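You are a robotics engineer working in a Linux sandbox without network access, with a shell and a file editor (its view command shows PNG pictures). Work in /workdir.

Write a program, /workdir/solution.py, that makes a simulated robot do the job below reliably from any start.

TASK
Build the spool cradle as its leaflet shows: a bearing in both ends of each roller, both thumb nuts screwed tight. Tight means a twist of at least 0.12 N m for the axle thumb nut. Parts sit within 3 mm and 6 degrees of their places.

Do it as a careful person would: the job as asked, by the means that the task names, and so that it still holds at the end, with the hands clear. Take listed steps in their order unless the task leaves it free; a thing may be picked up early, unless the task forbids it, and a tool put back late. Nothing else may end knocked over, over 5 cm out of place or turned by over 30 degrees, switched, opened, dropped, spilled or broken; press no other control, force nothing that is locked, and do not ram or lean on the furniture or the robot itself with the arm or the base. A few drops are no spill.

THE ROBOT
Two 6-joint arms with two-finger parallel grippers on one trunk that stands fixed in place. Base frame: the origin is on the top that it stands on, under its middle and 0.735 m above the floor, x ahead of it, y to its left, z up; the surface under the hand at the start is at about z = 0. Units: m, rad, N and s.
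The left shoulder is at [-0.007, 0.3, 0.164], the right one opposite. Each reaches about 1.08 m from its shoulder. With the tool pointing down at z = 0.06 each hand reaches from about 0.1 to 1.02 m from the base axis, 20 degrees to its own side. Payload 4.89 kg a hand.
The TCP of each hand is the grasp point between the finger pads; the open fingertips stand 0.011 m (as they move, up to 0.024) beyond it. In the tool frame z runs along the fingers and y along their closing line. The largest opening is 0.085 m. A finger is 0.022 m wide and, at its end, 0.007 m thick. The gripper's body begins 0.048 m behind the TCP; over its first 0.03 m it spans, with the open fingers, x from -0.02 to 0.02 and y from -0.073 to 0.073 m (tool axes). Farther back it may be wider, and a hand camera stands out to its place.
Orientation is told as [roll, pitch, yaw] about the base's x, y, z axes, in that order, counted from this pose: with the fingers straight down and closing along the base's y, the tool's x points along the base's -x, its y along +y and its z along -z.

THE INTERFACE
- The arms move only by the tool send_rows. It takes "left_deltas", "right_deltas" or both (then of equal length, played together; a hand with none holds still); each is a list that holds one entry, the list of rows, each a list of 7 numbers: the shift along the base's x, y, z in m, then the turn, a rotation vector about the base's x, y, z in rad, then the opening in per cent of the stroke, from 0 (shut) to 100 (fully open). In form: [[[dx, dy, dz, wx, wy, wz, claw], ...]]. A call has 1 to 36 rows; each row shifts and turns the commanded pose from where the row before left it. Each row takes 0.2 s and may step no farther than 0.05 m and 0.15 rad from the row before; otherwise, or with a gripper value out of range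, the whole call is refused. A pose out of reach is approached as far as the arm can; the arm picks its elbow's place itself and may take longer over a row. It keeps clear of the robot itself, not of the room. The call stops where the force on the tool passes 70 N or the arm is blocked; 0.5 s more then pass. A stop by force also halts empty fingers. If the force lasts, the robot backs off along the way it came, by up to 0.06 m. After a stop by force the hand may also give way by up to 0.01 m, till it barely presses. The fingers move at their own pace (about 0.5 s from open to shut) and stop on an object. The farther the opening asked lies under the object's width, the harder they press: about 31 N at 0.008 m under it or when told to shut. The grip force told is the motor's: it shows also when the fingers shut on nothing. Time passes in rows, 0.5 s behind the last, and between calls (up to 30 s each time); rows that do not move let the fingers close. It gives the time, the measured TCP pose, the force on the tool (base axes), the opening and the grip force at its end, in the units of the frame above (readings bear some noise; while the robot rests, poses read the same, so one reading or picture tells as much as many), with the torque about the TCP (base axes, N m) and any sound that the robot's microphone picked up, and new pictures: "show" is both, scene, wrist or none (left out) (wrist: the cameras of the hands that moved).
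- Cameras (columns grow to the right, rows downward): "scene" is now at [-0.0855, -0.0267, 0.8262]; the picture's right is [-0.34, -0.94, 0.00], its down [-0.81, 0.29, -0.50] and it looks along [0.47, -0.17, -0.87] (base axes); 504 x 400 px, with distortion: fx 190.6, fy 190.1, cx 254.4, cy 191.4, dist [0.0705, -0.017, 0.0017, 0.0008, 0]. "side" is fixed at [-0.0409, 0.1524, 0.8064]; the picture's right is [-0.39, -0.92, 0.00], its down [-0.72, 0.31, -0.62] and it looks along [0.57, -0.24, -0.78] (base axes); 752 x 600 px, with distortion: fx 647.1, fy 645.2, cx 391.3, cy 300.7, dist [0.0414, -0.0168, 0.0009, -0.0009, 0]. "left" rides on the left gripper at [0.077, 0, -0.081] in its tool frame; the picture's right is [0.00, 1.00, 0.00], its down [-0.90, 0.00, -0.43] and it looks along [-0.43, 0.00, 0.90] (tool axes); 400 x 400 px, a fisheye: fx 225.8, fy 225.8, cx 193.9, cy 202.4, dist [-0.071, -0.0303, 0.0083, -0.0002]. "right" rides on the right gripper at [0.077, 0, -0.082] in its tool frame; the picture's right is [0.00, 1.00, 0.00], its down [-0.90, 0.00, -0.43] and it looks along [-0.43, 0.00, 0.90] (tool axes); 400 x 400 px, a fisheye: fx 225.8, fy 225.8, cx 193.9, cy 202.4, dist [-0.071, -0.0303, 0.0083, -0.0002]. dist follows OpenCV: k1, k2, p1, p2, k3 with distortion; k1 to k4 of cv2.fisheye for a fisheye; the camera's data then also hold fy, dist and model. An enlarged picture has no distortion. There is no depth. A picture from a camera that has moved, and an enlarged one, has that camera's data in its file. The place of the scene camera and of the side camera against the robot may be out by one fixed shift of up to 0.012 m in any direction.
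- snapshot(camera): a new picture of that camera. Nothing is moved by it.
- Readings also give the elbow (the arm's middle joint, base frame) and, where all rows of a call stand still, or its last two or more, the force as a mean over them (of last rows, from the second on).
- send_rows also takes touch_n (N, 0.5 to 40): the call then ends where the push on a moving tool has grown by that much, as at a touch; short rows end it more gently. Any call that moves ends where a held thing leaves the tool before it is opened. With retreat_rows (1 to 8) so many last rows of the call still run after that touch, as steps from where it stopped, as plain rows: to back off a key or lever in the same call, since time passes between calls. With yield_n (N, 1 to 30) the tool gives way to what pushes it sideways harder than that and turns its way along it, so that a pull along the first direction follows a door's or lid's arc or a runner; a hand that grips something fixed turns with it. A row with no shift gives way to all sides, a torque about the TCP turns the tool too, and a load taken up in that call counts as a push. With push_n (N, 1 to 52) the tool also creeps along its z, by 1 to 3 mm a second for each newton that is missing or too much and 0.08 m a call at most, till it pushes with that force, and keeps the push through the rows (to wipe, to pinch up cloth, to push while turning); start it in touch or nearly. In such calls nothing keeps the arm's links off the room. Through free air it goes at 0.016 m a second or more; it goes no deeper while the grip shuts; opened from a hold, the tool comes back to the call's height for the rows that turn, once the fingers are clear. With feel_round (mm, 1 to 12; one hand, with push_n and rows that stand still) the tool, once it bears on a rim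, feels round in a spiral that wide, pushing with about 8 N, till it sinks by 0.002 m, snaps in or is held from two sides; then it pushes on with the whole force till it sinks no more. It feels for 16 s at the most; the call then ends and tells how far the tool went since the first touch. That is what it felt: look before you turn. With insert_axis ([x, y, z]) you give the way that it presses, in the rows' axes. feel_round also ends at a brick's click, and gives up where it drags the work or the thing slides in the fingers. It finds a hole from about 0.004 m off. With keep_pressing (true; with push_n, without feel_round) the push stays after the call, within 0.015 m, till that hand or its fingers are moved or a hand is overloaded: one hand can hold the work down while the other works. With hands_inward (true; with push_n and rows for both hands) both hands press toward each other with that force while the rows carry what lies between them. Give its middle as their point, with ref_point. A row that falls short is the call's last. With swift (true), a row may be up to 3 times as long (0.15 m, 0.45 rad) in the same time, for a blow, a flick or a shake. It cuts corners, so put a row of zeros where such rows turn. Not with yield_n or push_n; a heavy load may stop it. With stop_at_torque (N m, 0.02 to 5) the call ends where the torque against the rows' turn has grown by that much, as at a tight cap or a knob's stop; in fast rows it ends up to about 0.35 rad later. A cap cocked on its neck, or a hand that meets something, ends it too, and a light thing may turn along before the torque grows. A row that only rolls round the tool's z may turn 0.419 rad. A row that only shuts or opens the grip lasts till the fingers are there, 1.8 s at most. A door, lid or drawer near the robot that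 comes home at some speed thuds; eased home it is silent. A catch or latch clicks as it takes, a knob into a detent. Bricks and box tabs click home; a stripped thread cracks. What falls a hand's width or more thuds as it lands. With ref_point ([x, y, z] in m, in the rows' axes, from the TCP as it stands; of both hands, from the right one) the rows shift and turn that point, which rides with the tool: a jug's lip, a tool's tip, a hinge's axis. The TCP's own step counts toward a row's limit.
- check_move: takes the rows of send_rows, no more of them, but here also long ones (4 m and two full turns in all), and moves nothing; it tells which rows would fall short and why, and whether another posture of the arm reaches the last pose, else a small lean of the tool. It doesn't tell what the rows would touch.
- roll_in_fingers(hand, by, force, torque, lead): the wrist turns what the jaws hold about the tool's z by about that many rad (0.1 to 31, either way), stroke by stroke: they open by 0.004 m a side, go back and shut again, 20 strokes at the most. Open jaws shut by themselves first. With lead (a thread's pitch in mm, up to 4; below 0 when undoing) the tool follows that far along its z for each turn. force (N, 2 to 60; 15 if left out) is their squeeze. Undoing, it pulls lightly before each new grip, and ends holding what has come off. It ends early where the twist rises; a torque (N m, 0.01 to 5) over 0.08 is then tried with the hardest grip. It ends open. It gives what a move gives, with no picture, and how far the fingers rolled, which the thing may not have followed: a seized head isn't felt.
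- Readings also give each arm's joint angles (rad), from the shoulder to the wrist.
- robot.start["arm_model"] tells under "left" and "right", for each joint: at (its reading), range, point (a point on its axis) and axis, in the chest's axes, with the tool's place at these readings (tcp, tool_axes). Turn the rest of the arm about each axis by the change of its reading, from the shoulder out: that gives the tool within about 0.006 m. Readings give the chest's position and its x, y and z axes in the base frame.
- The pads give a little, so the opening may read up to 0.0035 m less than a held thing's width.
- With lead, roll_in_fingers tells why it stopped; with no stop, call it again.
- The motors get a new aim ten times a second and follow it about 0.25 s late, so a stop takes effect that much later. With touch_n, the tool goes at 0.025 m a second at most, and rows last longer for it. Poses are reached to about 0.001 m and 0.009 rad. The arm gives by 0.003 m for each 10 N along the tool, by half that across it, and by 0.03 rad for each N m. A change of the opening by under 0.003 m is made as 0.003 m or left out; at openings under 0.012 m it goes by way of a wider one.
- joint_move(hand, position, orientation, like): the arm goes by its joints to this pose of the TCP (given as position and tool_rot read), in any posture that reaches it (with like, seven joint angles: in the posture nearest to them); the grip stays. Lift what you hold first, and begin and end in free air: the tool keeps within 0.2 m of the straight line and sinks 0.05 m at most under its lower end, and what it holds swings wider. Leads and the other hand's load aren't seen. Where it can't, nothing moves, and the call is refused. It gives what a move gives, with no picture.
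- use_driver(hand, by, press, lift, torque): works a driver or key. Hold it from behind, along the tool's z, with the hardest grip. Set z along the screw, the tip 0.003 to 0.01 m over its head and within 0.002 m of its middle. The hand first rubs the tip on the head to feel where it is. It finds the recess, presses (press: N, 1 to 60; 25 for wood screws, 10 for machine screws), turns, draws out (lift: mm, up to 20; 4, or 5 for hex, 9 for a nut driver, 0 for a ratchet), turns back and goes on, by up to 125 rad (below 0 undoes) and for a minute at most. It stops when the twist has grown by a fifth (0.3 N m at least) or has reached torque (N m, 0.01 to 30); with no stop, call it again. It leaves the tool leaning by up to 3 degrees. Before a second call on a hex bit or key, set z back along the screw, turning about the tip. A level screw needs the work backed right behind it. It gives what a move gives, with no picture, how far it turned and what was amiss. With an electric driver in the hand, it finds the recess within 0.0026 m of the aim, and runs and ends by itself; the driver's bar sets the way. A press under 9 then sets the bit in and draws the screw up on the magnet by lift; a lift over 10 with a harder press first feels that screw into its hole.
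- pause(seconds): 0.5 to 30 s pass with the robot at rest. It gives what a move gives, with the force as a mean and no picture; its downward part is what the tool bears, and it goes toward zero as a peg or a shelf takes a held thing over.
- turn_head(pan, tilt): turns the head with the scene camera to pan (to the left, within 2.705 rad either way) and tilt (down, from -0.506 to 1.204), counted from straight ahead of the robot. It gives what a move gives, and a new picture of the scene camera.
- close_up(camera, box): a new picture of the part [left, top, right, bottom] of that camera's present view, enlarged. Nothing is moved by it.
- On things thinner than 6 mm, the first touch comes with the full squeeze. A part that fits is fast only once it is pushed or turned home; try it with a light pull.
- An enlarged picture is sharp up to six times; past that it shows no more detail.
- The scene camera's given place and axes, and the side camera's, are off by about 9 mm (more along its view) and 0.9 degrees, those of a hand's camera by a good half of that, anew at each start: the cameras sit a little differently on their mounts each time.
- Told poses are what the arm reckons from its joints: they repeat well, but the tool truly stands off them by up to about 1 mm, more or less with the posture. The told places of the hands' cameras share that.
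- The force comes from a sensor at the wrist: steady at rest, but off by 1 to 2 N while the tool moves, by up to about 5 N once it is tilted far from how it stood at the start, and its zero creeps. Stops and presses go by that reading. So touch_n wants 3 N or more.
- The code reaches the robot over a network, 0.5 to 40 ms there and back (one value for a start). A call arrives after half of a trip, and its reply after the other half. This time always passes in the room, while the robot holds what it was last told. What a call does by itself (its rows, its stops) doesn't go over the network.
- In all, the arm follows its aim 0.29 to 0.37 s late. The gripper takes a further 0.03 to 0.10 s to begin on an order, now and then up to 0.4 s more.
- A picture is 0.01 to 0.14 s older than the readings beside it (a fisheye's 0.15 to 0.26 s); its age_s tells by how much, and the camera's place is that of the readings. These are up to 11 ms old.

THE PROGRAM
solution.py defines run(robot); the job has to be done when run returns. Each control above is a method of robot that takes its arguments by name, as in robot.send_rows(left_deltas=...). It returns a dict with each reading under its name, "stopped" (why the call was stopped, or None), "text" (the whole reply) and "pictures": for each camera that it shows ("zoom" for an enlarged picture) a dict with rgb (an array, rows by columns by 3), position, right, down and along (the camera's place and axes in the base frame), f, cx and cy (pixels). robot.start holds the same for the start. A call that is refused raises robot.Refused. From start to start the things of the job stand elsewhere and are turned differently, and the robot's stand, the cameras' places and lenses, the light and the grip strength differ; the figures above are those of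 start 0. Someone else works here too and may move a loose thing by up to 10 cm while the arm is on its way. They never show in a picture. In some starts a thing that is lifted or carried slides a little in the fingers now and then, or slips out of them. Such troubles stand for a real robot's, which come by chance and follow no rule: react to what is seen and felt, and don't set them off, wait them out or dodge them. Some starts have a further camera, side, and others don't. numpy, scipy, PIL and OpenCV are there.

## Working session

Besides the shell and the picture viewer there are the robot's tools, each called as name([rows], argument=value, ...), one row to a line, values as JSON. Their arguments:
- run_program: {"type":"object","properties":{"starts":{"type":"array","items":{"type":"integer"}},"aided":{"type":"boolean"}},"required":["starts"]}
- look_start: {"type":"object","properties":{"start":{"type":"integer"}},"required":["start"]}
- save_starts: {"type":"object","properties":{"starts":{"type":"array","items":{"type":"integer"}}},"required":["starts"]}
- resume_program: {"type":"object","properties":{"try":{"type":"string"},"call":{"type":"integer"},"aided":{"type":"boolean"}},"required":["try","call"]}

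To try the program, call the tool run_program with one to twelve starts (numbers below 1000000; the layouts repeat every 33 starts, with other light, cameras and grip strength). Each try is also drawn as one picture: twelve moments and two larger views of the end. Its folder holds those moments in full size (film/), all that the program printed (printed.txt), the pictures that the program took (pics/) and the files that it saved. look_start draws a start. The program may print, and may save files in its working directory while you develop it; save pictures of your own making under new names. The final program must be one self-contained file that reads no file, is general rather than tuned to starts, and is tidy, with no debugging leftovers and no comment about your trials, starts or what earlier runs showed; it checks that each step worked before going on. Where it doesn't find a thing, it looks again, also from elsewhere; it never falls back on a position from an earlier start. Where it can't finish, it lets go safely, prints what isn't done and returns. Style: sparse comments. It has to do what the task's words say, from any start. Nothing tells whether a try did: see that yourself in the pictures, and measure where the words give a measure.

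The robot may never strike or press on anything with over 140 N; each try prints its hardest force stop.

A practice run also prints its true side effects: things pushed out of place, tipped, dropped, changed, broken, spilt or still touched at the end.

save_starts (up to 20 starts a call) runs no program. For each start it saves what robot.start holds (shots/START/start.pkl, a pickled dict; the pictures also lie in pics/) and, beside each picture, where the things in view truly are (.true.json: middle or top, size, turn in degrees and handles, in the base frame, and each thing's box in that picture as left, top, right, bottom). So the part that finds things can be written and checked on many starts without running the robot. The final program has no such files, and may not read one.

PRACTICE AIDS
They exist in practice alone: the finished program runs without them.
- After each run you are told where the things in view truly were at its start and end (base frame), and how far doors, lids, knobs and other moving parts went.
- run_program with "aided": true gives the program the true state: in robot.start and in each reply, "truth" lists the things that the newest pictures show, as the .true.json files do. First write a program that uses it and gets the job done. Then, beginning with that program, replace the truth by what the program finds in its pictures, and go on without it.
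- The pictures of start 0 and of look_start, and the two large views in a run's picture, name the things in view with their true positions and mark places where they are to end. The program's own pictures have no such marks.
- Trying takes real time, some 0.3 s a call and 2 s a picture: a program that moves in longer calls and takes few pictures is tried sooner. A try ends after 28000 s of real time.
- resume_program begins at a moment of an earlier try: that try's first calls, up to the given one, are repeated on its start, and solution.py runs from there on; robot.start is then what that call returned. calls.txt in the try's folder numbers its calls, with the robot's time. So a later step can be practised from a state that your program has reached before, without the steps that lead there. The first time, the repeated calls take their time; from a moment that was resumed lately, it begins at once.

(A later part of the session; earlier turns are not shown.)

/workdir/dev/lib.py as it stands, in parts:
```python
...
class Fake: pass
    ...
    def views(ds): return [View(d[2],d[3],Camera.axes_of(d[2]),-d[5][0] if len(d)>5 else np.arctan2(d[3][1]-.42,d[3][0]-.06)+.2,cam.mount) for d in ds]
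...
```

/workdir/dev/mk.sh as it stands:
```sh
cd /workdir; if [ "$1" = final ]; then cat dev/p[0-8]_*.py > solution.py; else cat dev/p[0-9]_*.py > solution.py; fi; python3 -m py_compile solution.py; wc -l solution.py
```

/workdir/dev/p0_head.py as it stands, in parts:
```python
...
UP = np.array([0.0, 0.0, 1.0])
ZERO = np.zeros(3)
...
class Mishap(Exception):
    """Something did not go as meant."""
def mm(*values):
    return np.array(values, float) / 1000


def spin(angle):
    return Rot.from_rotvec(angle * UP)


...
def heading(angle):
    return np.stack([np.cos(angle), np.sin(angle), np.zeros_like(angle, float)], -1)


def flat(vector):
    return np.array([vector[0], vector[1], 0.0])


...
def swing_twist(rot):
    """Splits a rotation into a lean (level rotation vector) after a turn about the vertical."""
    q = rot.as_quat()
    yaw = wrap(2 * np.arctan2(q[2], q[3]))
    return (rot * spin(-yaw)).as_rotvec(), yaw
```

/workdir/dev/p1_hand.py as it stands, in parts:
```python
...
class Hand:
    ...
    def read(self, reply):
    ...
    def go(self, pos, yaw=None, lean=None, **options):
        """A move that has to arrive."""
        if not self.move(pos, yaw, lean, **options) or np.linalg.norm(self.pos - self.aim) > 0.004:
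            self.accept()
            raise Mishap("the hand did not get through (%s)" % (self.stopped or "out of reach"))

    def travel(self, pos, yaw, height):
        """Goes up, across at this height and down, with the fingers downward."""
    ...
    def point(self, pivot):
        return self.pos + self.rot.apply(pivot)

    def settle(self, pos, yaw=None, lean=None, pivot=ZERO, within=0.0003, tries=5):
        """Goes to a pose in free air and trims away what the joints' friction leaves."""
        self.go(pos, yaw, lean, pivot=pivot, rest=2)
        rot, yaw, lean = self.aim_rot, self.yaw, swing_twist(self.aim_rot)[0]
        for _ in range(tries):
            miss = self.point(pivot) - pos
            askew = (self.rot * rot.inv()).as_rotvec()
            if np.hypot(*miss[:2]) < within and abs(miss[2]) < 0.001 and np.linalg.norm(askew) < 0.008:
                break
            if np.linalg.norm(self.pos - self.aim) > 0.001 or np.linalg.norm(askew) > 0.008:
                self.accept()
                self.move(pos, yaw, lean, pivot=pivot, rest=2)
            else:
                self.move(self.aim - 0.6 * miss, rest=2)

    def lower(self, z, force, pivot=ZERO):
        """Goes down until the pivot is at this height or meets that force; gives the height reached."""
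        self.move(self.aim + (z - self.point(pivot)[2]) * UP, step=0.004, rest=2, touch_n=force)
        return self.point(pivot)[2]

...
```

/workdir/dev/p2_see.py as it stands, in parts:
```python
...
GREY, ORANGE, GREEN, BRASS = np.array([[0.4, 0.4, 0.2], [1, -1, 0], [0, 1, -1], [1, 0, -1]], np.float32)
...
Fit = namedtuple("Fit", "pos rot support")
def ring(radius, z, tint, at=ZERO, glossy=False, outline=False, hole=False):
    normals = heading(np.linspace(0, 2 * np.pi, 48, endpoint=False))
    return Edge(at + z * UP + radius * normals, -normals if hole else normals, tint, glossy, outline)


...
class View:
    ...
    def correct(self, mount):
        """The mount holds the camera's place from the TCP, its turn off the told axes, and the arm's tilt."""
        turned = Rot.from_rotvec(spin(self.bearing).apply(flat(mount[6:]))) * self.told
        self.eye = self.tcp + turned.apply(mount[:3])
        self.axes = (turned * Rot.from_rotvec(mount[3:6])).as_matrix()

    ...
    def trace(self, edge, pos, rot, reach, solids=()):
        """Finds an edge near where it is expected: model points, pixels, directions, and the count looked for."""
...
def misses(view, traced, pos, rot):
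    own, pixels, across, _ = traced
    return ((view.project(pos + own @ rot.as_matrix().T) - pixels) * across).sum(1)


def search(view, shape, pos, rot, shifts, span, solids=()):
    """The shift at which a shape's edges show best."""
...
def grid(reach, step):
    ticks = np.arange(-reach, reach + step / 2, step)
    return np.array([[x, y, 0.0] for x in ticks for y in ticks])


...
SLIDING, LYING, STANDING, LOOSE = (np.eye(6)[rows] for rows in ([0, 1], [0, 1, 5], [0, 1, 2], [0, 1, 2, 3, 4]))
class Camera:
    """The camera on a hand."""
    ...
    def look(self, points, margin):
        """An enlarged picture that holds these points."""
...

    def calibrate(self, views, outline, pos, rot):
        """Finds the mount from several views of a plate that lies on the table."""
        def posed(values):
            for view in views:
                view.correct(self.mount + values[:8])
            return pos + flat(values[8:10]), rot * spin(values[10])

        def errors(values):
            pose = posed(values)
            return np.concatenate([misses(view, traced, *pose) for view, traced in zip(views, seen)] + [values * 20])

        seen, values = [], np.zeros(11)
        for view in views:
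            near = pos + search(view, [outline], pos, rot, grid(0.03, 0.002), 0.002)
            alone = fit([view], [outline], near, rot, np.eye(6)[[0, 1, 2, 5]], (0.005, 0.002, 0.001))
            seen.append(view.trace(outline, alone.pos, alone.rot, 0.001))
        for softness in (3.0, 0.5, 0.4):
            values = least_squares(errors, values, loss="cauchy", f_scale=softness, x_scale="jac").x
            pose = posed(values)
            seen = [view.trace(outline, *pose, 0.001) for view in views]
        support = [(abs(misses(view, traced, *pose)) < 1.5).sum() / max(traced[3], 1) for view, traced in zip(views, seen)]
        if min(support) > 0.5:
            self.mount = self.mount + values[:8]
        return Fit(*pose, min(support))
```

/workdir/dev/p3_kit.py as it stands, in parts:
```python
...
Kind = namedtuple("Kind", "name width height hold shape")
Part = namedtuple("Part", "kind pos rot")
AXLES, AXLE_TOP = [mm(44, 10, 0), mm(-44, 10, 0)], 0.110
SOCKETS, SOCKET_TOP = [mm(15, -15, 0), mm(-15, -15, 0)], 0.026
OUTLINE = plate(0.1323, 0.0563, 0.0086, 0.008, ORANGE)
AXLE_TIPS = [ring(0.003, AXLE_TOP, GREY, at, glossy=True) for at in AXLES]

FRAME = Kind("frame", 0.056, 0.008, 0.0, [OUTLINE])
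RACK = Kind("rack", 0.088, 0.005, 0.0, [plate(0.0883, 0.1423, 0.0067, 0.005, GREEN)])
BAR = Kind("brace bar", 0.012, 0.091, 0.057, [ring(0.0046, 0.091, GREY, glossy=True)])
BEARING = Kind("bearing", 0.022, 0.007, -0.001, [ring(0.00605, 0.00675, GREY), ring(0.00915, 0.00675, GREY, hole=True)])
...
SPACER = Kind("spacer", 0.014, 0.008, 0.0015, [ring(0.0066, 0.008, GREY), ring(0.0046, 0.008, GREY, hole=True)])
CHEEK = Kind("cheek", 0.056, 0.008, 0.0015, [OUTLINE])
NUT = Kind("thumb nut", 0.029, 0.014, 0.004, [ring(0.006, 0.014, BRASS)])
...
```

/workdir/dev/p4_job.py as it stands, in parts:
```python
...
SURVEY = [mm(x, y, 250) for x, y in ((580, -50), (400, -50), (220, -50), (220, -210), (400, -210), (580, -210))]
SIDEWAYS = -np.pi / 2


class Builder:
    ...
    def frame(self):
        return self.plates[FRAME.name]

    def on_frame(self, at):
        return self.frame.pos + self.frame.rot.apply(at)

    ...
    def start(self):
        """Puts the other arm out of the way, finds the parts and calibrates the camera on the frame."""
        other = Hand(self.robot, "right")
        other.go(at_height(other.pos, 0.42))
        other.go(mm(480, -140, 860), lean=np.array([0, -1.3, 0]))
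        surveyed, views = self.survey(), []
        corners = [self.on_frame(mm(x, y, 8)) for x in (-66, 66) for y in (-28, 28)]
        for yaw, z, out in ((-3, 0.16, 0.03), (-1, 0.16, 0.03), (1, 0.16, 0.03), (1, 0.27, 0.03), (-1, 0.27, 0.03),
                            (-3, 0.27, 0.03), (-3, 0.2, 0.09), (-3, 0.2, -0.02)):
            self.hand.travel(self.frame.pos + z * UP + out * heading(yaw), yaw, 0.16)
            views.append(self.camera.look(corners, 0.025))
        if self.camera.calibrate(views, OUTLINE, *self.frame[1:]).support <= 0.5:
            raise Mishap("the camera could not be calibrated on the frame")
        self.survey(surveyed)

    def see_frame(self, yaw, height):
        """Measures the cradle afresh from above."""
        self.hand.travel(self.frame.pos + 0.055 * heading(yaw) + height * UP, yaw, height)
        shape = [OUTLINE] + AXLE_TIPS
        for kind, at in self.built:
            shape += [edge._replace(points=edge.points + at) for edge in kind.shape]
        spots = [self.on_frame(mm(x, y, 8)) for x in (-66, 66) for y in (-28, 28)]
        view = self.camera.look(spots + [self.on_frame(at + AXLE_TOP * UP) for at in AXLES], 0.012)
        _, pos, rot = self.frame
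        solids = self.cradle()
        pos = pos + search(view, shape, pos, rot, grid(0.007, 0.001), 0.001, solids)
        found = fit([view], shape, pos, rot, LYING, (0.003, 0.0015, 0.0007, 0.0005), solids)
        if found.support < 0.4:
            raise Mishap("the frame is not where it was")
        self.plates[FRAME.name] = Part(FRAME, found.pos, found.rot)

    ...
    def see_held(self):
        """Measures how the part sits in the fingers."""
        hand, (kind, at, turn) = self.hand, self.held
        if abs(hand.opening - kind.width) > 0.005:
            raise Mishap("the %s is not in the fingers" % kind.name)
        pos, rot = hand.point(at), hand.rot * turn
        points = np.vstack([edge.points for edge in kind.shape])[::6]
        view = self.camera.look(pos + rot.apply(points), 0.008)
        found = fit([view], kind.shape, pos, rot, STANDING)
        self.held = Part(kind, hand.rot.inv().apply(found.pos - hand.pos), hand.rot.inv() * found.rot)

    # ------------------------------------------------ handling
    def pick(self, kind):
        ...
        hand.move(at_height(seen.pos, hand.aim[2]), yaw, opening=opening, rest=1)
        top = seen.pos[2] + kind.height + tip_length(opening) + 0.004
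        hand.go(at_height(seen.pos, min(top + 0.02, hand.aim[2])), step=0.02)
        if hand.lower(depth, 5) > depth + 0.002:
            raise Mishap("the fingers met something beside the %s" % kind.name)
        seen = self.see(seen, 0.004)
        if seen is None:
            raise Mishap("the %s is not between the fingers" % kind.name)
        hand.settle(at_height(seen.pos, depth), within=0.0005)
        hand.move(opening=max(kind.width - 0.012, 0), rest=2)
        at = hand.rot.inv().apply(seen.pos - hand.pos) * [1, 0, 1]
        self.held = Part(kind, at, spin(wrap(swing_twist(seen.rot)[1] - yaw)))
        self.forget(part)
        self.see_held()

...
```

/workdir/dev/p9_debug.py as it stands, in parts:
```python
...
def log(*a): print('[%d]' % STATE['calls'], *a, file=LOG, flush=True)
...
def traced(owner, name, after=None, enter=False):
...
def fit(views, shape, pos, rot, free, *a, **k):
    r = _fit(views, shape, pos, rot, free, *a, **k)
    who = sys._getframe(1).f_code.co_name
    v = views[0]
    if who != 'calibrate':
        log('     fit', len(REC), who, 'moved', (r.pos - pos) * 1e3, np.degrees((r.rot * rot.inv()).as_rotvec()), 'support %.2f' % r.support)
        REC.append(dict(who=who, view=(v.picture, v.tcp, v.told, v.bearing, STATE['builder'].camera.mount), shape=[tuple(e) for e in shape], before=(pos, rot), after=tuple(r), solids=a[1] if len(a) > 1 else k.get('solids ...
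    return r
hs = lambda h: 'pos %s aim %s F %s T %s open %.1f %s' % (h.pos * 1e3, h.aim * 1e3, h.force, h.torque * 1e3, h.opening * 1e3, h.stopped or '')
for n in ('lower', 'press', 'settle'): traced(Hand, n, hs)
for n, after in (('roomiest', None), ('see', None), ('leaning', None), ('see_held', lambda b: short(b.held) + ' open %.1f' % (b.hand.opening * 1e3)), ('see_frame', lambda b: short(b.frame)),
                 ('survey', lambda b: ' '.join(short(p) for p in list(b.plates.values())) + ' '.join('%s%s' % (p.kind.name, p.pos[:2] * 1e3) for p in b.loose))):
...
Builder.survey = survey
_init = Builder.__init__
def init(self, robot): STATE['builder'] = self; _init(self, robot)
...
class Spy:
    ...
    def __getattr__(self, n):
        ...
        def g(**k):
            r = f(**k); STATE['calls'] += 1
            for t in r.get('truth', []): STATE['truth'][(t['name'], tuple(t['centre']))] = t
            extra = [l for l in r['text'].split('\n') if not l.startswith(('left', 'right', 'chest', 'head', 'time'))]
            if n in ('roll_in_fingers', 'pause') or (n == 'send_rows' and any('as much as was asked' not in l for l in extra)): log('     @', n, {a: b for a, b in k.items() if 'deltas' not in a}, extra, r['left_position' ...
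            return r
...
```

```bash
cd /workdir/dev; python3 - <<'E'
s=open('p1_hand.py').read()
a=s.index('    def settle('); b=s.index('    def lower(')
s=s[:a]+'''    def settle(self, pos, yaw=None, lean=None, pivot=ZERO):
        """Goes as near to a pose as the arm's steps of a millimetre allow."""
        self.go(pos, yaw, lean, pivot=pivot, rest=2)
        for _ in range(3):
            miss = self.point(pivot) - pos
            wide = abs(miss) > [0.00055, 0.00055, 0.001]
            if not wide.any():
                break
            self.aim = self.aim + 0.7 * miss * wide
            self.go(pos, pivot=pivot, rest=2)

'''+s[b:]
open('p1_hand.py','w').write(s)

s=open('p2_see.py').read()
a=s.index('    def calibrate(')
s=s[:a]+'''    def calibrate(self, views, shape, pos, rot):
        """Finds the mount from several views of a shape on the table whose first edge is its outline."""
        def posed(values):
            for view in views:
                view.correct(self.mount + values[:8])
            return pos + flat(values[8:10]), rot * spin(values[10])

        def errors(values):
            pose = posed(values)
            return np.concatenate([misses(view, traced, *pose) for view, traced in seen] + [values * 20])

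        seen, values = [], np.zeros(11)
        for view in views:
            near = pos + search(view, shape[:1], pos, rot, grid(0.03, 0.002), 0.002)
            alone = fit([view], shape[:1], near, rot, np.eye(6)[[0, 1, 2, 5]], (0.005, 0.002, 0.001))
            seen.append((view, view.trace(shape[0], alone.pos, alone.rot, 0.001)))
        for softness, reach in ((3.0, 0.001), (1.0, 0.0008), (0.5, 0.0005), (0.4, 0.0005)):
            values = least_squares(errors, values, loss="cauchy", f_scale=softness, x_scale="jac").x
            pose = posed(values)
            seen = [(view, view.trace(edge, *pose, reach)) for view in views for edge in shape]
        support = min((abs(misses(view, traced, *pose)) < 1.5).sum() / max(traced[3], 1) for view, traced in seen[::len(shape)])
        if support > 0.5:
            self.mount = self.mount + values[:8]
        return Fit(*pose, support)


'''
open('p2_see.py','w').write(s)

s=open('p3_kit.py').read()
s=s.replace("ring(0.0046, 0.091","ring(0.00454, 0.091")
s=s.replace('''CHEEK = Kind("cheek", 0.056, 0.008, 0.0015, [OUTLINE])''','''CHEEK = Kind("cheek", 0.056, 0.008, 0.0015, [OUTLINE] + [ring(radius, 0.0068, ORANGE, at, outline=True, hole=True)
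                                                        for radius, spots in ((0.0042, AXLES), (0.0062, SOCKETS)) for at in spots])''')
open('p3_kit.py','w').write(s)

s=open('p4_job.py').read()
s=s.replace(", within=0.0005","")
s=s.replace('''        corners = [self.on_frame(mm(x, y, 8)) for x in (-66, 66) for y in (-28, 28)]
        for yaw, z, out in ((-3, 0.16, 0.03), (-1, 0.16, 0.03), (1, 0.16, 0.03), (1, 0.27, 0.03), (-1, 0.27, 0.03),
                            (-3, 0.27, 0.03), (-3, 0.2, 0.09), (-3, 0.2, -0.02)):
            self.hand.travel(self.frame.pos + z * UP + out * heading(yaw), yaw, 0.16)
            views.append(self.camera.look(corners, 0.025))
        if self.camera.calibrate(views, OUTLINE, *self.frame[1:]).support <= 0.5:''','''        for yaw, z, out in ((-3, 0.15, 0.04), (-1, 0.15, 0.04), (1, 0.15, 0.04), (1, 0.26, 0.03), (-1, 0.26, 0.03),
                            (-3, 0.26, 0.03), (-3, 0.2, 0.09), (-3, 0.2, -0.02)):
            self.hand.travel(self.frame.pos + z * UP + out * heading(yaw), yaw, 0.15)
            views.append(self.camera.look(self.on_frame(BULK), 0.022))
        if self.camera.calibrate(views, FRAME.shape, *self.frame[1:]).support <= 0.5:''')
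s=s.replace('''        shape = [OUTLINE] + AXLE_TIPS
''','''        shape = list(FRAME.shape)
''')
s=s.replace('''        spots = [self.on_frame(mm(x, y, 8)) for x in (-66, 66) for y in (-28, 28)]
        view = self.camera.look(spots + [self.on_frame(at + AXLE_TOP * UP) for at in AXLES], 0.012)''','''        view = self.camera.look(self.on_frame(BULK), 0.012)''')
s=s.replace('''        view = self.camera.look(pos + rot.apply(points), 0.008)
        found = fit([view], kind.shape, pos, rot, STANDING)
        self.held = Part(kind, hand.rot.inv().apply(found.pos - hand.pos), hand.rot.inv() * found.rot)
''','''        view = self.camera.look(pos + rot.apply(points), 0.012)
        pos = pos + search(view, kind.shape, pos, rot, hand.rot.apply(grid(0.01, 0.0005)[:, [0, 2, 1]]), 0.0005)
        found = fit([view], kind.shape, pos, rot, np.eye(6) if kind is CHEEK else LOOSE, (0.0015, 0.0008, 0.0004, 0.0003))
        if found.support < 0.4:
            raise Mishap("the %s does not sit right in the fingers" % kind.name)
        at, turn = hand.rot.inv().apply(found.pos - hand.pos), hand.rot.inv() * found.rot
        lean, yaw = swing_twist(turn)
        top = at + turn.apply(kind.height * UP)
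        turn = Rot.from_rotvec([0, lean[1] * (abs(lean[1]) > 0.02), 0]) * spin(yaw)
        self.held = Part(kind, top * [1, 0, 1] - turn.apply(kind.height * UP), turn)
''')
s=s.replace("SIDEWAYS = -np.pi / 2\n","SIDEWAYS = -np.pi / 2\nBULK = [mm(x, y, 8) for x in (-66, 66) for y in (-28, 28)] + [at + AXLE_TOP * UP for at in AXLES]\n")
open('p4_job.py','w').write(s)
s=open('p3_kit.py').read()
s=s.replace('''AXLE_TIPS = [ring(0.003, AXLE_TOP, GREY, at, glossy=True) for at in AXLES]
''','').replace('0.0, [OUTLINE])','0.0, [OUTLINE] + [ring(0.003, AXLE_TOP, GREY, at, glossy=True) for at in AXLES])')
open('p3_kit.py','w').write(s)

s=open('p9_debug.py').read()
s=s.replace('''_init = Builder''','''_cal = Camera.calibrate
def calibrate(self, views, shape, pos, rot):
    REC.append(dict(who='cal', views=[(v.picture, v.tcp, v.told, v.bearing, self.mount) for v in views], before=(pos, rot)))
    return _cal(self, views, shape, pos, rot)
Camera.calibrate = calibrate
_init = Builder''')
s=s.replace("""        log('     fit', len(REC), who, 'moved', (r.pos - pos) * 1e3, np.degrees((r.rot * rot.inv()).as_rotvec()), 'support %.2f' % r.support)
""","""        h = STATE['builder'].hand
        log('     fit', len(REC), who, 'moved', (r.pos - pos) * 1e3, np.degrees((r.rot * rot.inv()).as_rotvec()), 'support %.2f' % r.support, ('hand %s z %.1f' % (h.rot.inv().apply(r.pos - h.pos) * 1e3, r.pos[2] * 1e3), [(t['centre'], t['tilt']) for t in STATE.get('last', []) if np.linalg.norm(t['centre'] - r.pos - [0, 0, t['size'][2] / 2]) < 0.012]) if who == 'see_held' else '')
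""")
s=s.replace("            extra = [","            STATE['last'] = r.get('truth', [])\n            extra = [")
s=s.replace("h.stopped or '')","(h.stopped or '')[:14])").replace(" T %s open"," open").replace("h.force, h.torque * 1e3, h.op","h.force, h.op")
s=s.replace("('see', None), ","")
open('p9_debug.py','w').write(s)
E
sh mk.sh
```

```text
973 solution.py
```

run_program(starts=[1], aided=true)

```text
start 1: the program ran to its end; ended at 313 s after 224 calls; force stops 0; side effects: none; picture: runs/014_start1/film.png
truly, at the start (base frame, m): cradle frame middle [0.456, -0.16, 0.055], turned -135.0 degrees; sealed roller bearing middle [0.656, 0.012, 0.015], turned 168.0 degrees; sealed roller bearing middle [0.615, 0.021, 0.015], turned 168.0 degrees; sealed roller bearing middle [0.647, -0.029, 0.015], turned 168.0 degrees; sealed roller bearing middle [0.606, -0.02, 0.015], turned 168.0 degrees; flanged roller middle [0.333, -0.108, 0.036], turned -117.0 degrees; axle spacer middle [0.567, -0.17, 0.004], turned -30.0 degrees; brace bar middle [0.635, -0.083, 0.051], turned 168.0 degrees; flanged roller middle [0.312, -0.028, 0.036], turned 169.0 degrees; axle spacer middle [0.167, -0.181, 0.004], turned 98.0 degrees; brace bar middle [0.594, -0.075, 0.051], turned 168.0 degrees; cradle cheek middle [0.436, -0.027, 0.004], turned -173.0 degrees; axle thumb nut middle [0.179, -0.058, 0.007], turned 76.0 degrees; axle thumb nut middle [0.253, -0.206, 0.007], turned 168.0 degrees; spool cradle leaflet middle [0.404, -0.403, 0.133], turned 164.0 degrees; bearing rack middle [0.625, -0.031, 0.011], turned 168.0 degrees
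truly, at the end (base frame, m): cradle frame middle [0.456, -0.16, 0.055], turned -135.0 degrees; sealed roller bearing middle [0.656, 0.012, 0.015], turned 168.0 degrees; sealed roller bearing middle [0.615, 0.021, 0.015], turned 168.0 degrees; sealed roller bearing middle [0.647, -0.029, 0.015], turned 168.0 degrees; sealed roller bearing middle [0.393, -0.039, 0.012], turned 127.0 degrees; flanged roller middle [0.327, -0.115, 0.036], turned -116.0 degrees; axle spacer middle [0.567, -0.17, 0.004], turned -30.0 degrees; brace bar middle [0.449, -0.01, 0.046], turned -105.0 degrees; flanged roller middle [0.297, -0.044, 0.036], turned 171.0 degrees; axle spacer middle [0.167, -0.181, 0.004], turned 98.0 degrees; brace bar middle [0.419, -0.013, 0.046], turned 43.0 degrees; cradle cheek middle [0.435, -0.026, 0.004], turned -174.0 degrees; axle thumb nut middle [0.179, -0.058, 0.007], turned 76.0 degrees; axle thumb nut middle [0.253, -0.206, 0.007], turned 168.0 degrees; bearing rack middle [0.625, -0.031, 0.011], turned 168.0 degrees; spool cradle leaflet middle [0.404, -0.403, 0.133], turned 164.0 degrees
Not done: the hand did not get through (out of reach)
```

```bash
cd /workdir; cut -c1-230 runs/014_start1/log.txt | grep -v "roomiest\|survey\|fit .* see moved"
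```

```text
[31]    calibrate [8] [[5], [5], [5]] [ 462. -158.    0.] lean[-0. -0.] yaw-132.0 -> ([ 455.1 -160.2    0. ] lean[-0. -0.] yaw-135.4 0.8571) [  -2.9  -35.3 -101.3   -0.9  -12.1   -5.9   -1.6    0.1]
[31] >> set_in brace bar [ 15. -15.   8.] 0.0260
[36]    lower 0.0857 5 -> 0.0862 pos [594.  -75.2  86.2] aim [594.1 -75.3  86.3] F [-0.3 -0.3  0.4] open 24.1 
[38]    settle [593.9 -75.3  85.7] -> None pos [594.  -75.1  86.2] aim [593.9 -75.3  85.7] F [ 0.  -0.6  0. ] open 24.1 
[40]      fit 5 see_held moved [-1.4  0.3  1.2] [-0.   0.2  0. ] support 0.88 ('hand [ -0.   -0.1 -81.4] z 4.7', [([0.594, -0.075, 0.051], 0)])
[40]    see_held -> None (brace bar [  0.3  -0.  -81.4] lean[0. 0.] yaw15.8) open 12.0
[43]      fit 6 see_frame moved [-0.1 -0.3  0. ] [ 0.   0.  -2.1] support 0.57 
[43]    see_frame -2.4507 0.2094 -> None (frame [434.9 -27.3   0. ] lean[-0. -0.] yaw-173.1)
[46]      fit 7 see_held moved [2.1 1.2 2.2] [-0.3 -0.  -0. ] support 0.92 ('hand [  0.4   0.4 -81.3] z 30.2', [([0.419, -0.014, 0.076], 0)])
[46]    see_held -> None (brace bar [  0.1  -0.  -81.3] lean[0. 0.] yaw15.8) open 12.0
[48]    settle [418.2 -14.2  29. ] -2.4507 -> None pos [418.2 -13.6 110.2] aim [418.3 -14.2 110.3] F [ 0.2 -0.4  0. ] open 12.0 
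[49]    lower 0.0050 8 [  0.1  -0.  -81.3] -> 0.0053 pos [418.5 -14.   86.6] aim [418.3 -14.2  86.4] F [-0.1 -0.5  0. ] open 12.0 
[52] >> set_in brace bar [-15. -15.   8.] 0.0260
[57]    lower 0.0857 5 -> 0.0857 pos [634.7 -84.4  85.7] aim [634.7 -84.3  85.7] F [0.  0.1 1. ] open 24.4 
[59]    settle [634.7 -84.6  85.7] -> None pos [634.8 -84.4  85.8] aim [634.7 -84.6  85.7] F [-0.3  0.3  0.9] open 24.4 
[61]      fit 10 see_held moved [-0.  -1.  -1.1] [0.1 0.  0. ] support 1.00 ('hand [  0.2  -0.  -80.9] z 4.9', [([0.635, -0.083, 0.051], 0)])
[61]    see_held -> None (brace bar [  0.3  -0.  -80.9] lean[0. 0.] yaw89.7) open 11.6
[64]      fit 11 see_frame moved [ 1.  -0.2  0. ] [0. 0. 0.] support 0.53 
[64]    see_frame -0.0523 0.2089 -> None (frame [434.9 -27.5   0. ] lean[-0. -0.] yaw-173.0)
[67]      fit 12 see_held moved [10.2 -0.7 -9.6] [-0.1 -0.1 -0. ] support 0.69 ('hand [  0.5  -0.1 -81. ] z 29.5', [([0.448, -0.01, 0.076], 0)])
[67]    see_held -> None (brace bar [  0.5   0.  -81. ] lean[0. 0.] yaw89.7) open 11.6
[68]    settle [448.  -10.8  29. ] -0.0523 -> None pos [447.6 -10.3 109.4] aim [447.5 -10.8 110. ] F [-0.4 -0.2  0.3] open 11.6 
[69]    lower 0.0050 8 [  0.5   0.  -81. ] -> 0.0053 pos [447.4 -10.4  86.3] aim [447.5 -10.8  86.6] F [ 0.4 -0.3  0.6] open 11.6 
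[72] >> push_on [44. 10. 11.]
[77]    lower 0.0337 5 -> 0.0340 pos [606.  -19.9  34. ] aim [605.7 -20.5  34. ] F [-0.5  0.5  0.6] open 34.5 
[79]    settle [605.7 -20.2  33.7] -> None pos [606.  -19.9  34.1] aim [605.7 -20.2  33.7] F [-0.3  0.3  0.6] open 34.5 
[81]      fit 15 see_held moved [-1.3  1.7  2.7] [-0.  -0.4 -0. ] support 1.00 ('hand [  0.   -0.1 -22.9] z 11.2', [([0.607, -0.02, 0.015], 0)])
[81]    see_held -> None (bearing [ -0.   -0.  -22.9] lean[0. 0.] yaw56.4) open 22.0
[84]      fit 16 see_frame moved [0.  0.5 0. ] [0. 0. 0.] support 0.49 
[84]    see_frame -1.7294 0.1517 -> None (frame [434.9 -27.    0. ] lean[-0. -0.] yaw-173.0)
[87]      fit 17 see_held moved [-0.2 -0.6 -0.6] [-0.3 -0.2 -0. ] support 1.00 ('hand [  0.1  -0.1 -23. ] z 114.3', [([0.393, -0.042, 0.118], 0)])
[87]    see_held -> None (bearing [  0.1  -0.  -23. ] lean[0. 0.] yaw56.4) open 22.0
[88]    settle [392.4 -42.3 113. ] -1.7294 -> None pos [392.2 -41.9 136.1] aim [392.5 -42.3 136. ] F [-0.3 -0.3  0. ] open 22.0 
[89]    lower 0.0980 13 [  0.1  -0.  -23. ] -> 0.0980 pos [392.3 -41.9 121. ] aim [392.5 -42.3 120.9] F [-0.3  0.2  0.6] open 22.0 
[94]    settle [392.4 -42.3 120. ] -> None pos [392.  -41.9 144. ] aim [392.4 -42.3 143.7] F [-1.1  0.2  0. ] open 12.7 
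[99]    press [392.4 -42.3  90. ] 50 [ -0.   -0.  -23.7] -> 0.0747 pos [392.4 -41.9 101.6] aim [392.4 -42.3 101.4] F [-0.4  0.3  0. ] open 12.7 
[99]    leaning [392.4 -42.3  18. ] -> [0.3656, [ 214.5 -560.3   -0. ], [-10.    0.  -23.7]] 
[102]    settle [392.4 -42.3 128. ] 0.3656 [ 214.5 -560.3   -0. ] -> None pos [387.4 -43.9 153.2] aim [387.7 -44.1 153.2] F [-2.1  0.7 -0.8] open 12.7 
[223]    press [392.4 -42.3  18. ] 50 [-10.    0.  -23.7] -> 0.0164 pos [381.6 -48.3  42. ] aim [374.5 -29.   41.8] F [-2.9  1.1 -0.4] open 13.3 
[224] !! the hand did not get through (out of reach)
```

View /workdir/runs/014_start1/film.png

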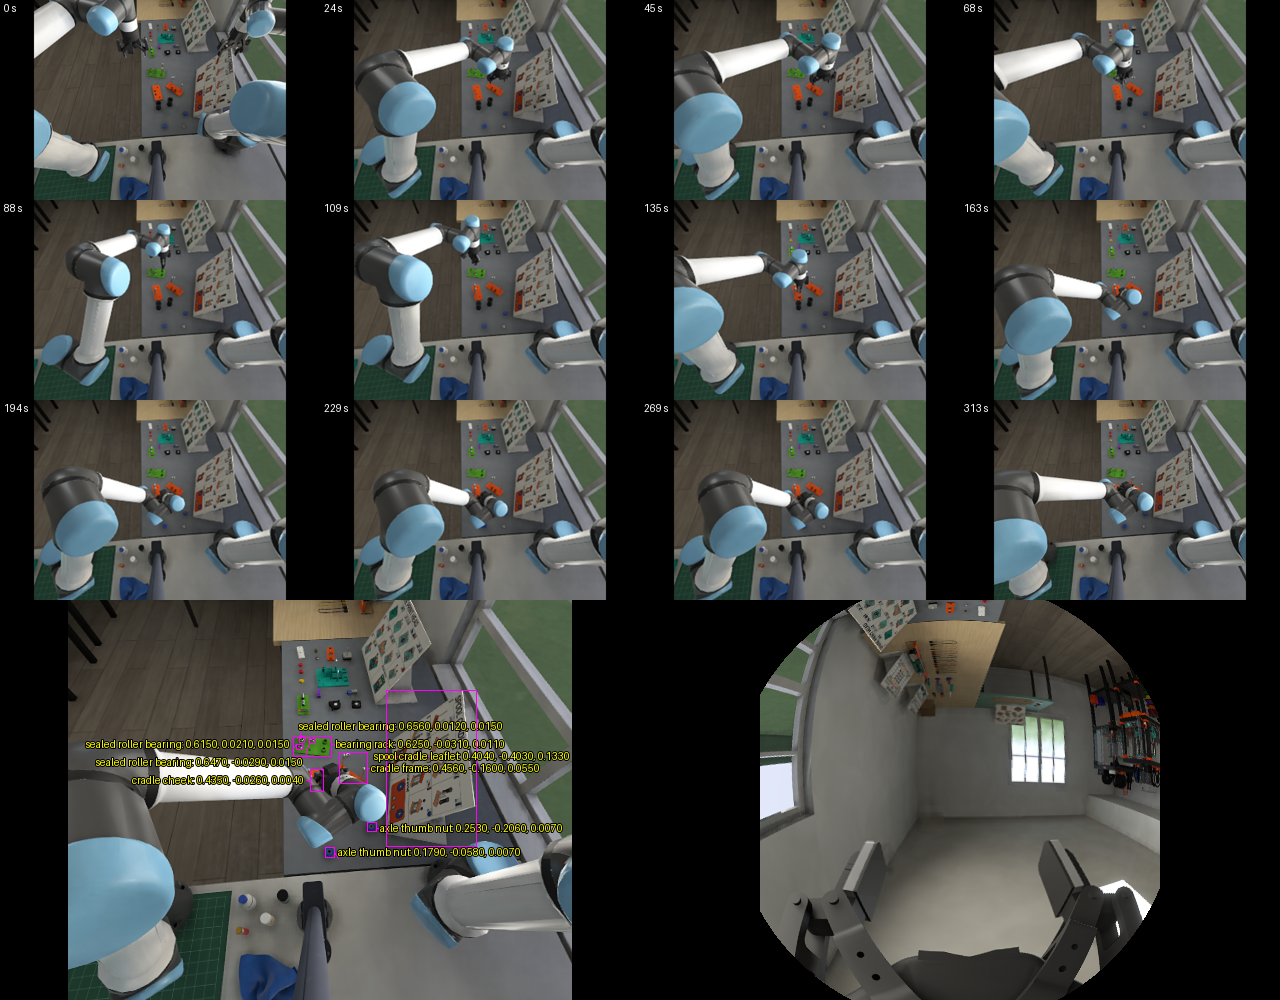

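```bash
cd /workdir; ls dev runs | head -80; cat dev/mk.sh; wc -l dev/p*.py; cat dev/p0_head.py dev/p1_hand.py
```

```text
dev:
base.py
e1.py
e2.py
e3.py
e4.py
e5.py
e6.py
e7.py
e8.py
e9.py
geo.py
geo2.py
lib.py
mk.sh
ov.py
p0_head.py
p1_hand.py
p2_see.py
p3_kit.py
p4_job.py
p9_debug.py
t1.py
t2.py
t3.py
t4.py
t5.py
t6.py
t7.py
t8.py
tile.py
v1.py
v2.py

runs:
002_start1
003_start0
004_start0
005_start0
006_start0
007_start0
008_start0
009_start1
009_start10
009_start11
009_start2
009_start3
009_start33
009_start4
009_start5
009_start6
009_start7
009_start8
009_start9
010_start1
011_start3
011_start4
011_start7
012_start1
013_start1
014_start1
cd /workdir; if [ "$1" = final ]; then cat dev/p[0-8]_*.py > solution.py; else cat dev/p[0-9]_*.py > solution.py; fi; python3 -m py_compile solution.py; wc -l solution.py
   53 dev/p0_head.py
  163 dev/p1_hand.py
  200 dev/p2_see.py
  171 dev/p3_kit.py
  307 dev/p4_job.py
   79 dev/p9_debug.py
  973 total
"""Builds the spool cradle with the left hand, guided by its camera and by touch."""
from collections import namedtuple

import cv2
import numpy as np
from scipy.ndimage import gaussian_filter1d
from scipy.optimize import least_squares
from scipy.spatial.transform import Rotation as Rot

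UP = np.array([0.0, 0.0, 1.0])
ZERO = np.zeros(3)
LEVEL = Rot.identity()


class Mishap(Exception):
    """Something did not go as meant."""


def mm(*values):
    return np.array(values, float) / 1000


def spin(angle):
    return Rot.from_rotvec(angle * UP)


def wrap(angle):
    return (angle + np.pi) % (2 * np.pi) - np.pi


def heading(angle):
    return np.stack([np.cos(angle), np.sin(angle), np.zeros_like(angle, float)], -1)


def flat(vector):
    return np.array([vector[0], vector[1], 0.0])


def at_height(point, z):
    return np.array([point[0], point[1], z])


def apart(a, b):
    return float(np.hypot(a[0] - b[0], a[1] - b[1]))


def swing_twist(rot):
    """Splits a rotation into a lean (level rotation vector) after a turn about the vertical."""
    q = rot.as_quat()
    yaw = wrap(2 * np.arctan2(q[2], q[3]))
    return (rot * spin(-yaw)).as_rotvec(), yaw


# ---------------------------------------------------------------- the hand

STROKE = 0.085
STIFFNESS = 3000


def tip_length(opening):
    """How far the fingertips stand beyond the TCP."""
    return float(np.interp(opening, [0.0, 0.022, 0.029, 0.038, 0.056, 0.07, 0.085],
                           [0.0237, 0.0237, 0.0233, 0.0223, 0.019, 0.0155, 0.0107]))


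def skin(opening):
    """Points on the hand's outside, in its own axes."""
    half, tip = 500 * opening, -1000 * tip_length(opening)
    boxes = [(-11, 11, half, half + 8, tip, tip + 12), (-11, 11, half, half + 14, tip + 12, tip + 36),
             (-20, 20, half, half + 28, tip + 36, 30), (-20, 20, half, 65 + half / 5, 30, 80),
             (-20, 20, 0, half, 48, 80), (-38, 38, 0, 38, 80, 140), (-95, -38, 0, 16, 68, 100),
             (28, 52, 0, 20, 63, 100), (-50, 50, 0, 50, 140, 260)]
    points = []
    for box in boxes:
        step = 5 if box[4] < 70 else 15
        ticks = [np.linspace(low, high, int((high - low) / step) + 2) for low, high in np.reshape(box, (3, 2))]
        block = np.stack(np.meshgrid(*ticks, indexing="ij"), -1)
        points += [face.reshape(-1, 3) for face in (block[0], block[-1], block[:, -1], block[:, :, 0])]
    points = np.vstack(points) / 1000
    return np.vstack([points, points * [1, -1, 1]])


class Hand:
    """One arm. Its own axes are the base's at yaw 0: z up the fingers, the camera towards -x."""

    def __init__(self, robot, side):
        self.robot, self.side = robot, side
        self.shoulder = np.add(robot.start["chest position"], robot.start["arm_model"][side]["point"][0])
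        self.read(robot.start)
        self.claw = min(self.opening, STROKE)
        self.accept()

    def read(self, reply):
        side = self.side
        self.reply = reply
        self.pos = np.array(reply[side + "_position"], float)
        self.rot = Rot.from_euler("xyz", reply[side + "_tool_rot"])
        self.force = np.array(reply[side + "_ft_force"], float)
        self.torque = np.array(reply[side + "_wrist_torque"], float)
        self.opening = reply[side + "_opening"]
        self.squeeze = reply[side + "_gripper_force"]
        self.joints = reply[side + "_joint angles"]
        self.stopped = reply["stopped"]

    def accept(self):
        """Takes the measured pose as the commanded one."""
        self.aim, self.aim_rot = self.pos.copy(), self.rot

    @property
    def yaw(self):
        """The commanded yaw, counted on the branch that the wrist is wound to."""
        wound = self.joints[6] - self.joints[0] if self.side == "left" else self.joints[0] - self.joints[6]
        return wound + wrap(swing_twist(self.aim_rot)[1] - wound)

    def ceiling(self, point):
        """How high the TCP can stand over a point with the fingers down."""
        span = np.sqrt(apart(point, self.shoulder) ** 2 - 0.133 ** 2) - 0.1
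        return self.shoulder[2] - 0.242 + np.sqrt(max(0.81 ** 2 - span ** 2, 0))

    def inward(self, point, height):
        """The nearest place to a point at which the TCP can stand this high."""
        while self.ceiling(point) < height:
            point = point + 0.005 * flat(self.shoulder - point)
        return at_height(point, height)

    def yaws(self, point, every=np.pi / 12):
        """Yaws that the wrist can be wound to over a point."""
        middle = np.arctan2(*(point - self.shoulder)[1::-1]) + np.arcsin(0.133 / apart(point, self.shoulder))
        return np.arange(middle - 2.85, middle + 2.85, every)

    def move(self, pos=None, yaw=None, lean=None, opening=None, step=0.04, rest=0, pivot=ZERO, **options):
        """Goes straight to a pose; pos is that of the pivot (hand axes), else of the TCP."""
        pos0, yaw0, lean0 = self.aim + self.aim_rot.apply(pivot), self.yaw, swing_twist(self.aim_rot)[0]
        shift = ZERO if pos is None else pos - pos0
        turn = 0.0 if yaw is None else yaw - yaw0
        tilt = ZERO if lean is None else lean - lean0
        if opening is not None:
            self.claw = float(np.clip(opening, 0.0, STROKE))
        count = int(max(1, np.ceil(np.linalg.norm(shift) / step),
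                        np.ceil((abs(turn) + np.linalg.norm(tilt)) / 0.13)))
        shares = [k / count for k in range(1, count + 1)] + [1.0] * rest
        for first in range(0, len(shares), 36):
            began, rows = self.aim, []
            for share in shares[first:first + 36]:
                rot = Rot.from_rotvec(lean0 + share * tilt) * spin(yaw0 + share * turn)
                # The robot rounds its rows; rounding here keeps the commanded pose known.
                d = np.round(pos0 + share * shift - rot.apply(pivot) - self.aim, 4)
                w = np.round((rot * self.aim_rot.inv()).as_rotvec(), 3)
                self.aim, self.aim_rot = self.aim + d, Rot.from_rotvec(w) * self.aim_rot
                rows.append([*map(float, d), *map(float, w), 100 * self.claw / STROKE])
            self.read(self.robot.send_rows(**{self.side + "_deltas": [rows]}, **options))
            if self.stopped:
                way = self.aim - began
                if "touch_n" in options and way.any() and not turn and not tilt.any():
                    self.aim = self.aim + way * (way @ (self.pos - self.aim)) / (way @ way)
                else:
                    self.accept()
                return False
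        return True

    def go(self, pos, yaw=None, lean=None, **options):
        """A move that has to arrive."""
        if not self.move(pos, yaw, lean, **options) or np.linalg.norm(self.pos - self.aim) > 0.004:
            self.accept()
            raise Mishap("the hand did not get through (%s)" % (self.stopped or "out of reach"))

    def travel(self, pos, yaw, height):
        """Goes up, across at this height and down, with the fingers downward."""
        height = max(height, min(pos[2], self.ceiling(pos)))
        if self.aim[2] < height - 0.001 and (apart(pos, self.aim) > 0.01 or abs(yaw - self.yaw) > 0.1):
            self.go(at_height(self.aim, max(self.aim[2], min(height, self.ceiling(self.aim)))))
            if self.aim[2] < height - 0.001:
                self.go(self.inward(self.aim, height))
        over, pos = self.inward(pos, height), at_height(pos, min(pos[2], self.ceiling(pos)))
        self.go(over, yaw, ZERO, rest=2 * (np.linalg.norm(pos - over) < 0.001))
        if np.linalg.norm(pos - over) >= 0.001:
            if apart(pos, over) > 0.001:
                self.go(at_height(pos, self.ceiling(pos)))
            self.go(pos, rest=2)

    def point(self, pivot):
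        return self.pos + self.rot.apply(pivot)

    def settle(self, pos, yaw=None, lean=None, pivot=ZERO):
        """Goes as near to a pose as the arm's steps of a millimetre allow."""
        self.go(pos, yaw, lean, pivot=pivot, rest=2)
        for _ in range(3):
            miss = self.point(pivot) - pos
            wide = abs(miss) > [0.00055, 0.00055, 0.001]
            if not wide.any():
                break
            self.aim = self.aim + 0.7 * miss * wide
            self.go(pos, pivot=pivot, rest=2)

    def lower(self, z, force, pivot=ZERO):
        """Goes down until the pivot is at this height or meets that force; gives the height reached."""
        self.move(self.aim + (z - self.point(pivot)[2]) * UP, step=0.004, rest=2, touch_n=force)
        return self.point(pivot)[2]

    def press(self, spot, force, pivot):
        """Pushes the pivot down on a spot until it yields no more under this force; gives the height reached."""
        free, height = self.force[2], self.point(pivot)[2]
        for _ in range(60):
            here, borne = self.point(pivot), self.force[2] - free
            spare = force - borne
            if spare < 3 and here[2] > height - 0.0004 or here[2] < spot[2] - 0.004:
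                break
            height = here[2]
            way = max(height - spot[2] - 0.002, 0) * (spare > 15) + max(spare, 0) / STIFFNESS * 0.9
            self.move(self.aim + 0.7 * flat(spot - here) * (apart(spot, here) > 0.0007), rest=1)
            self.move(self.aim - min(way, 0.03) * UP, step=0.003, rest=2, touch_n=float(np.clip(spare, 4, 25)))
        height = self.point(pivot)[2]
        self.move(at_height(self.aim, self.pos[2] + 0.003), step=0.005)
        return height
```

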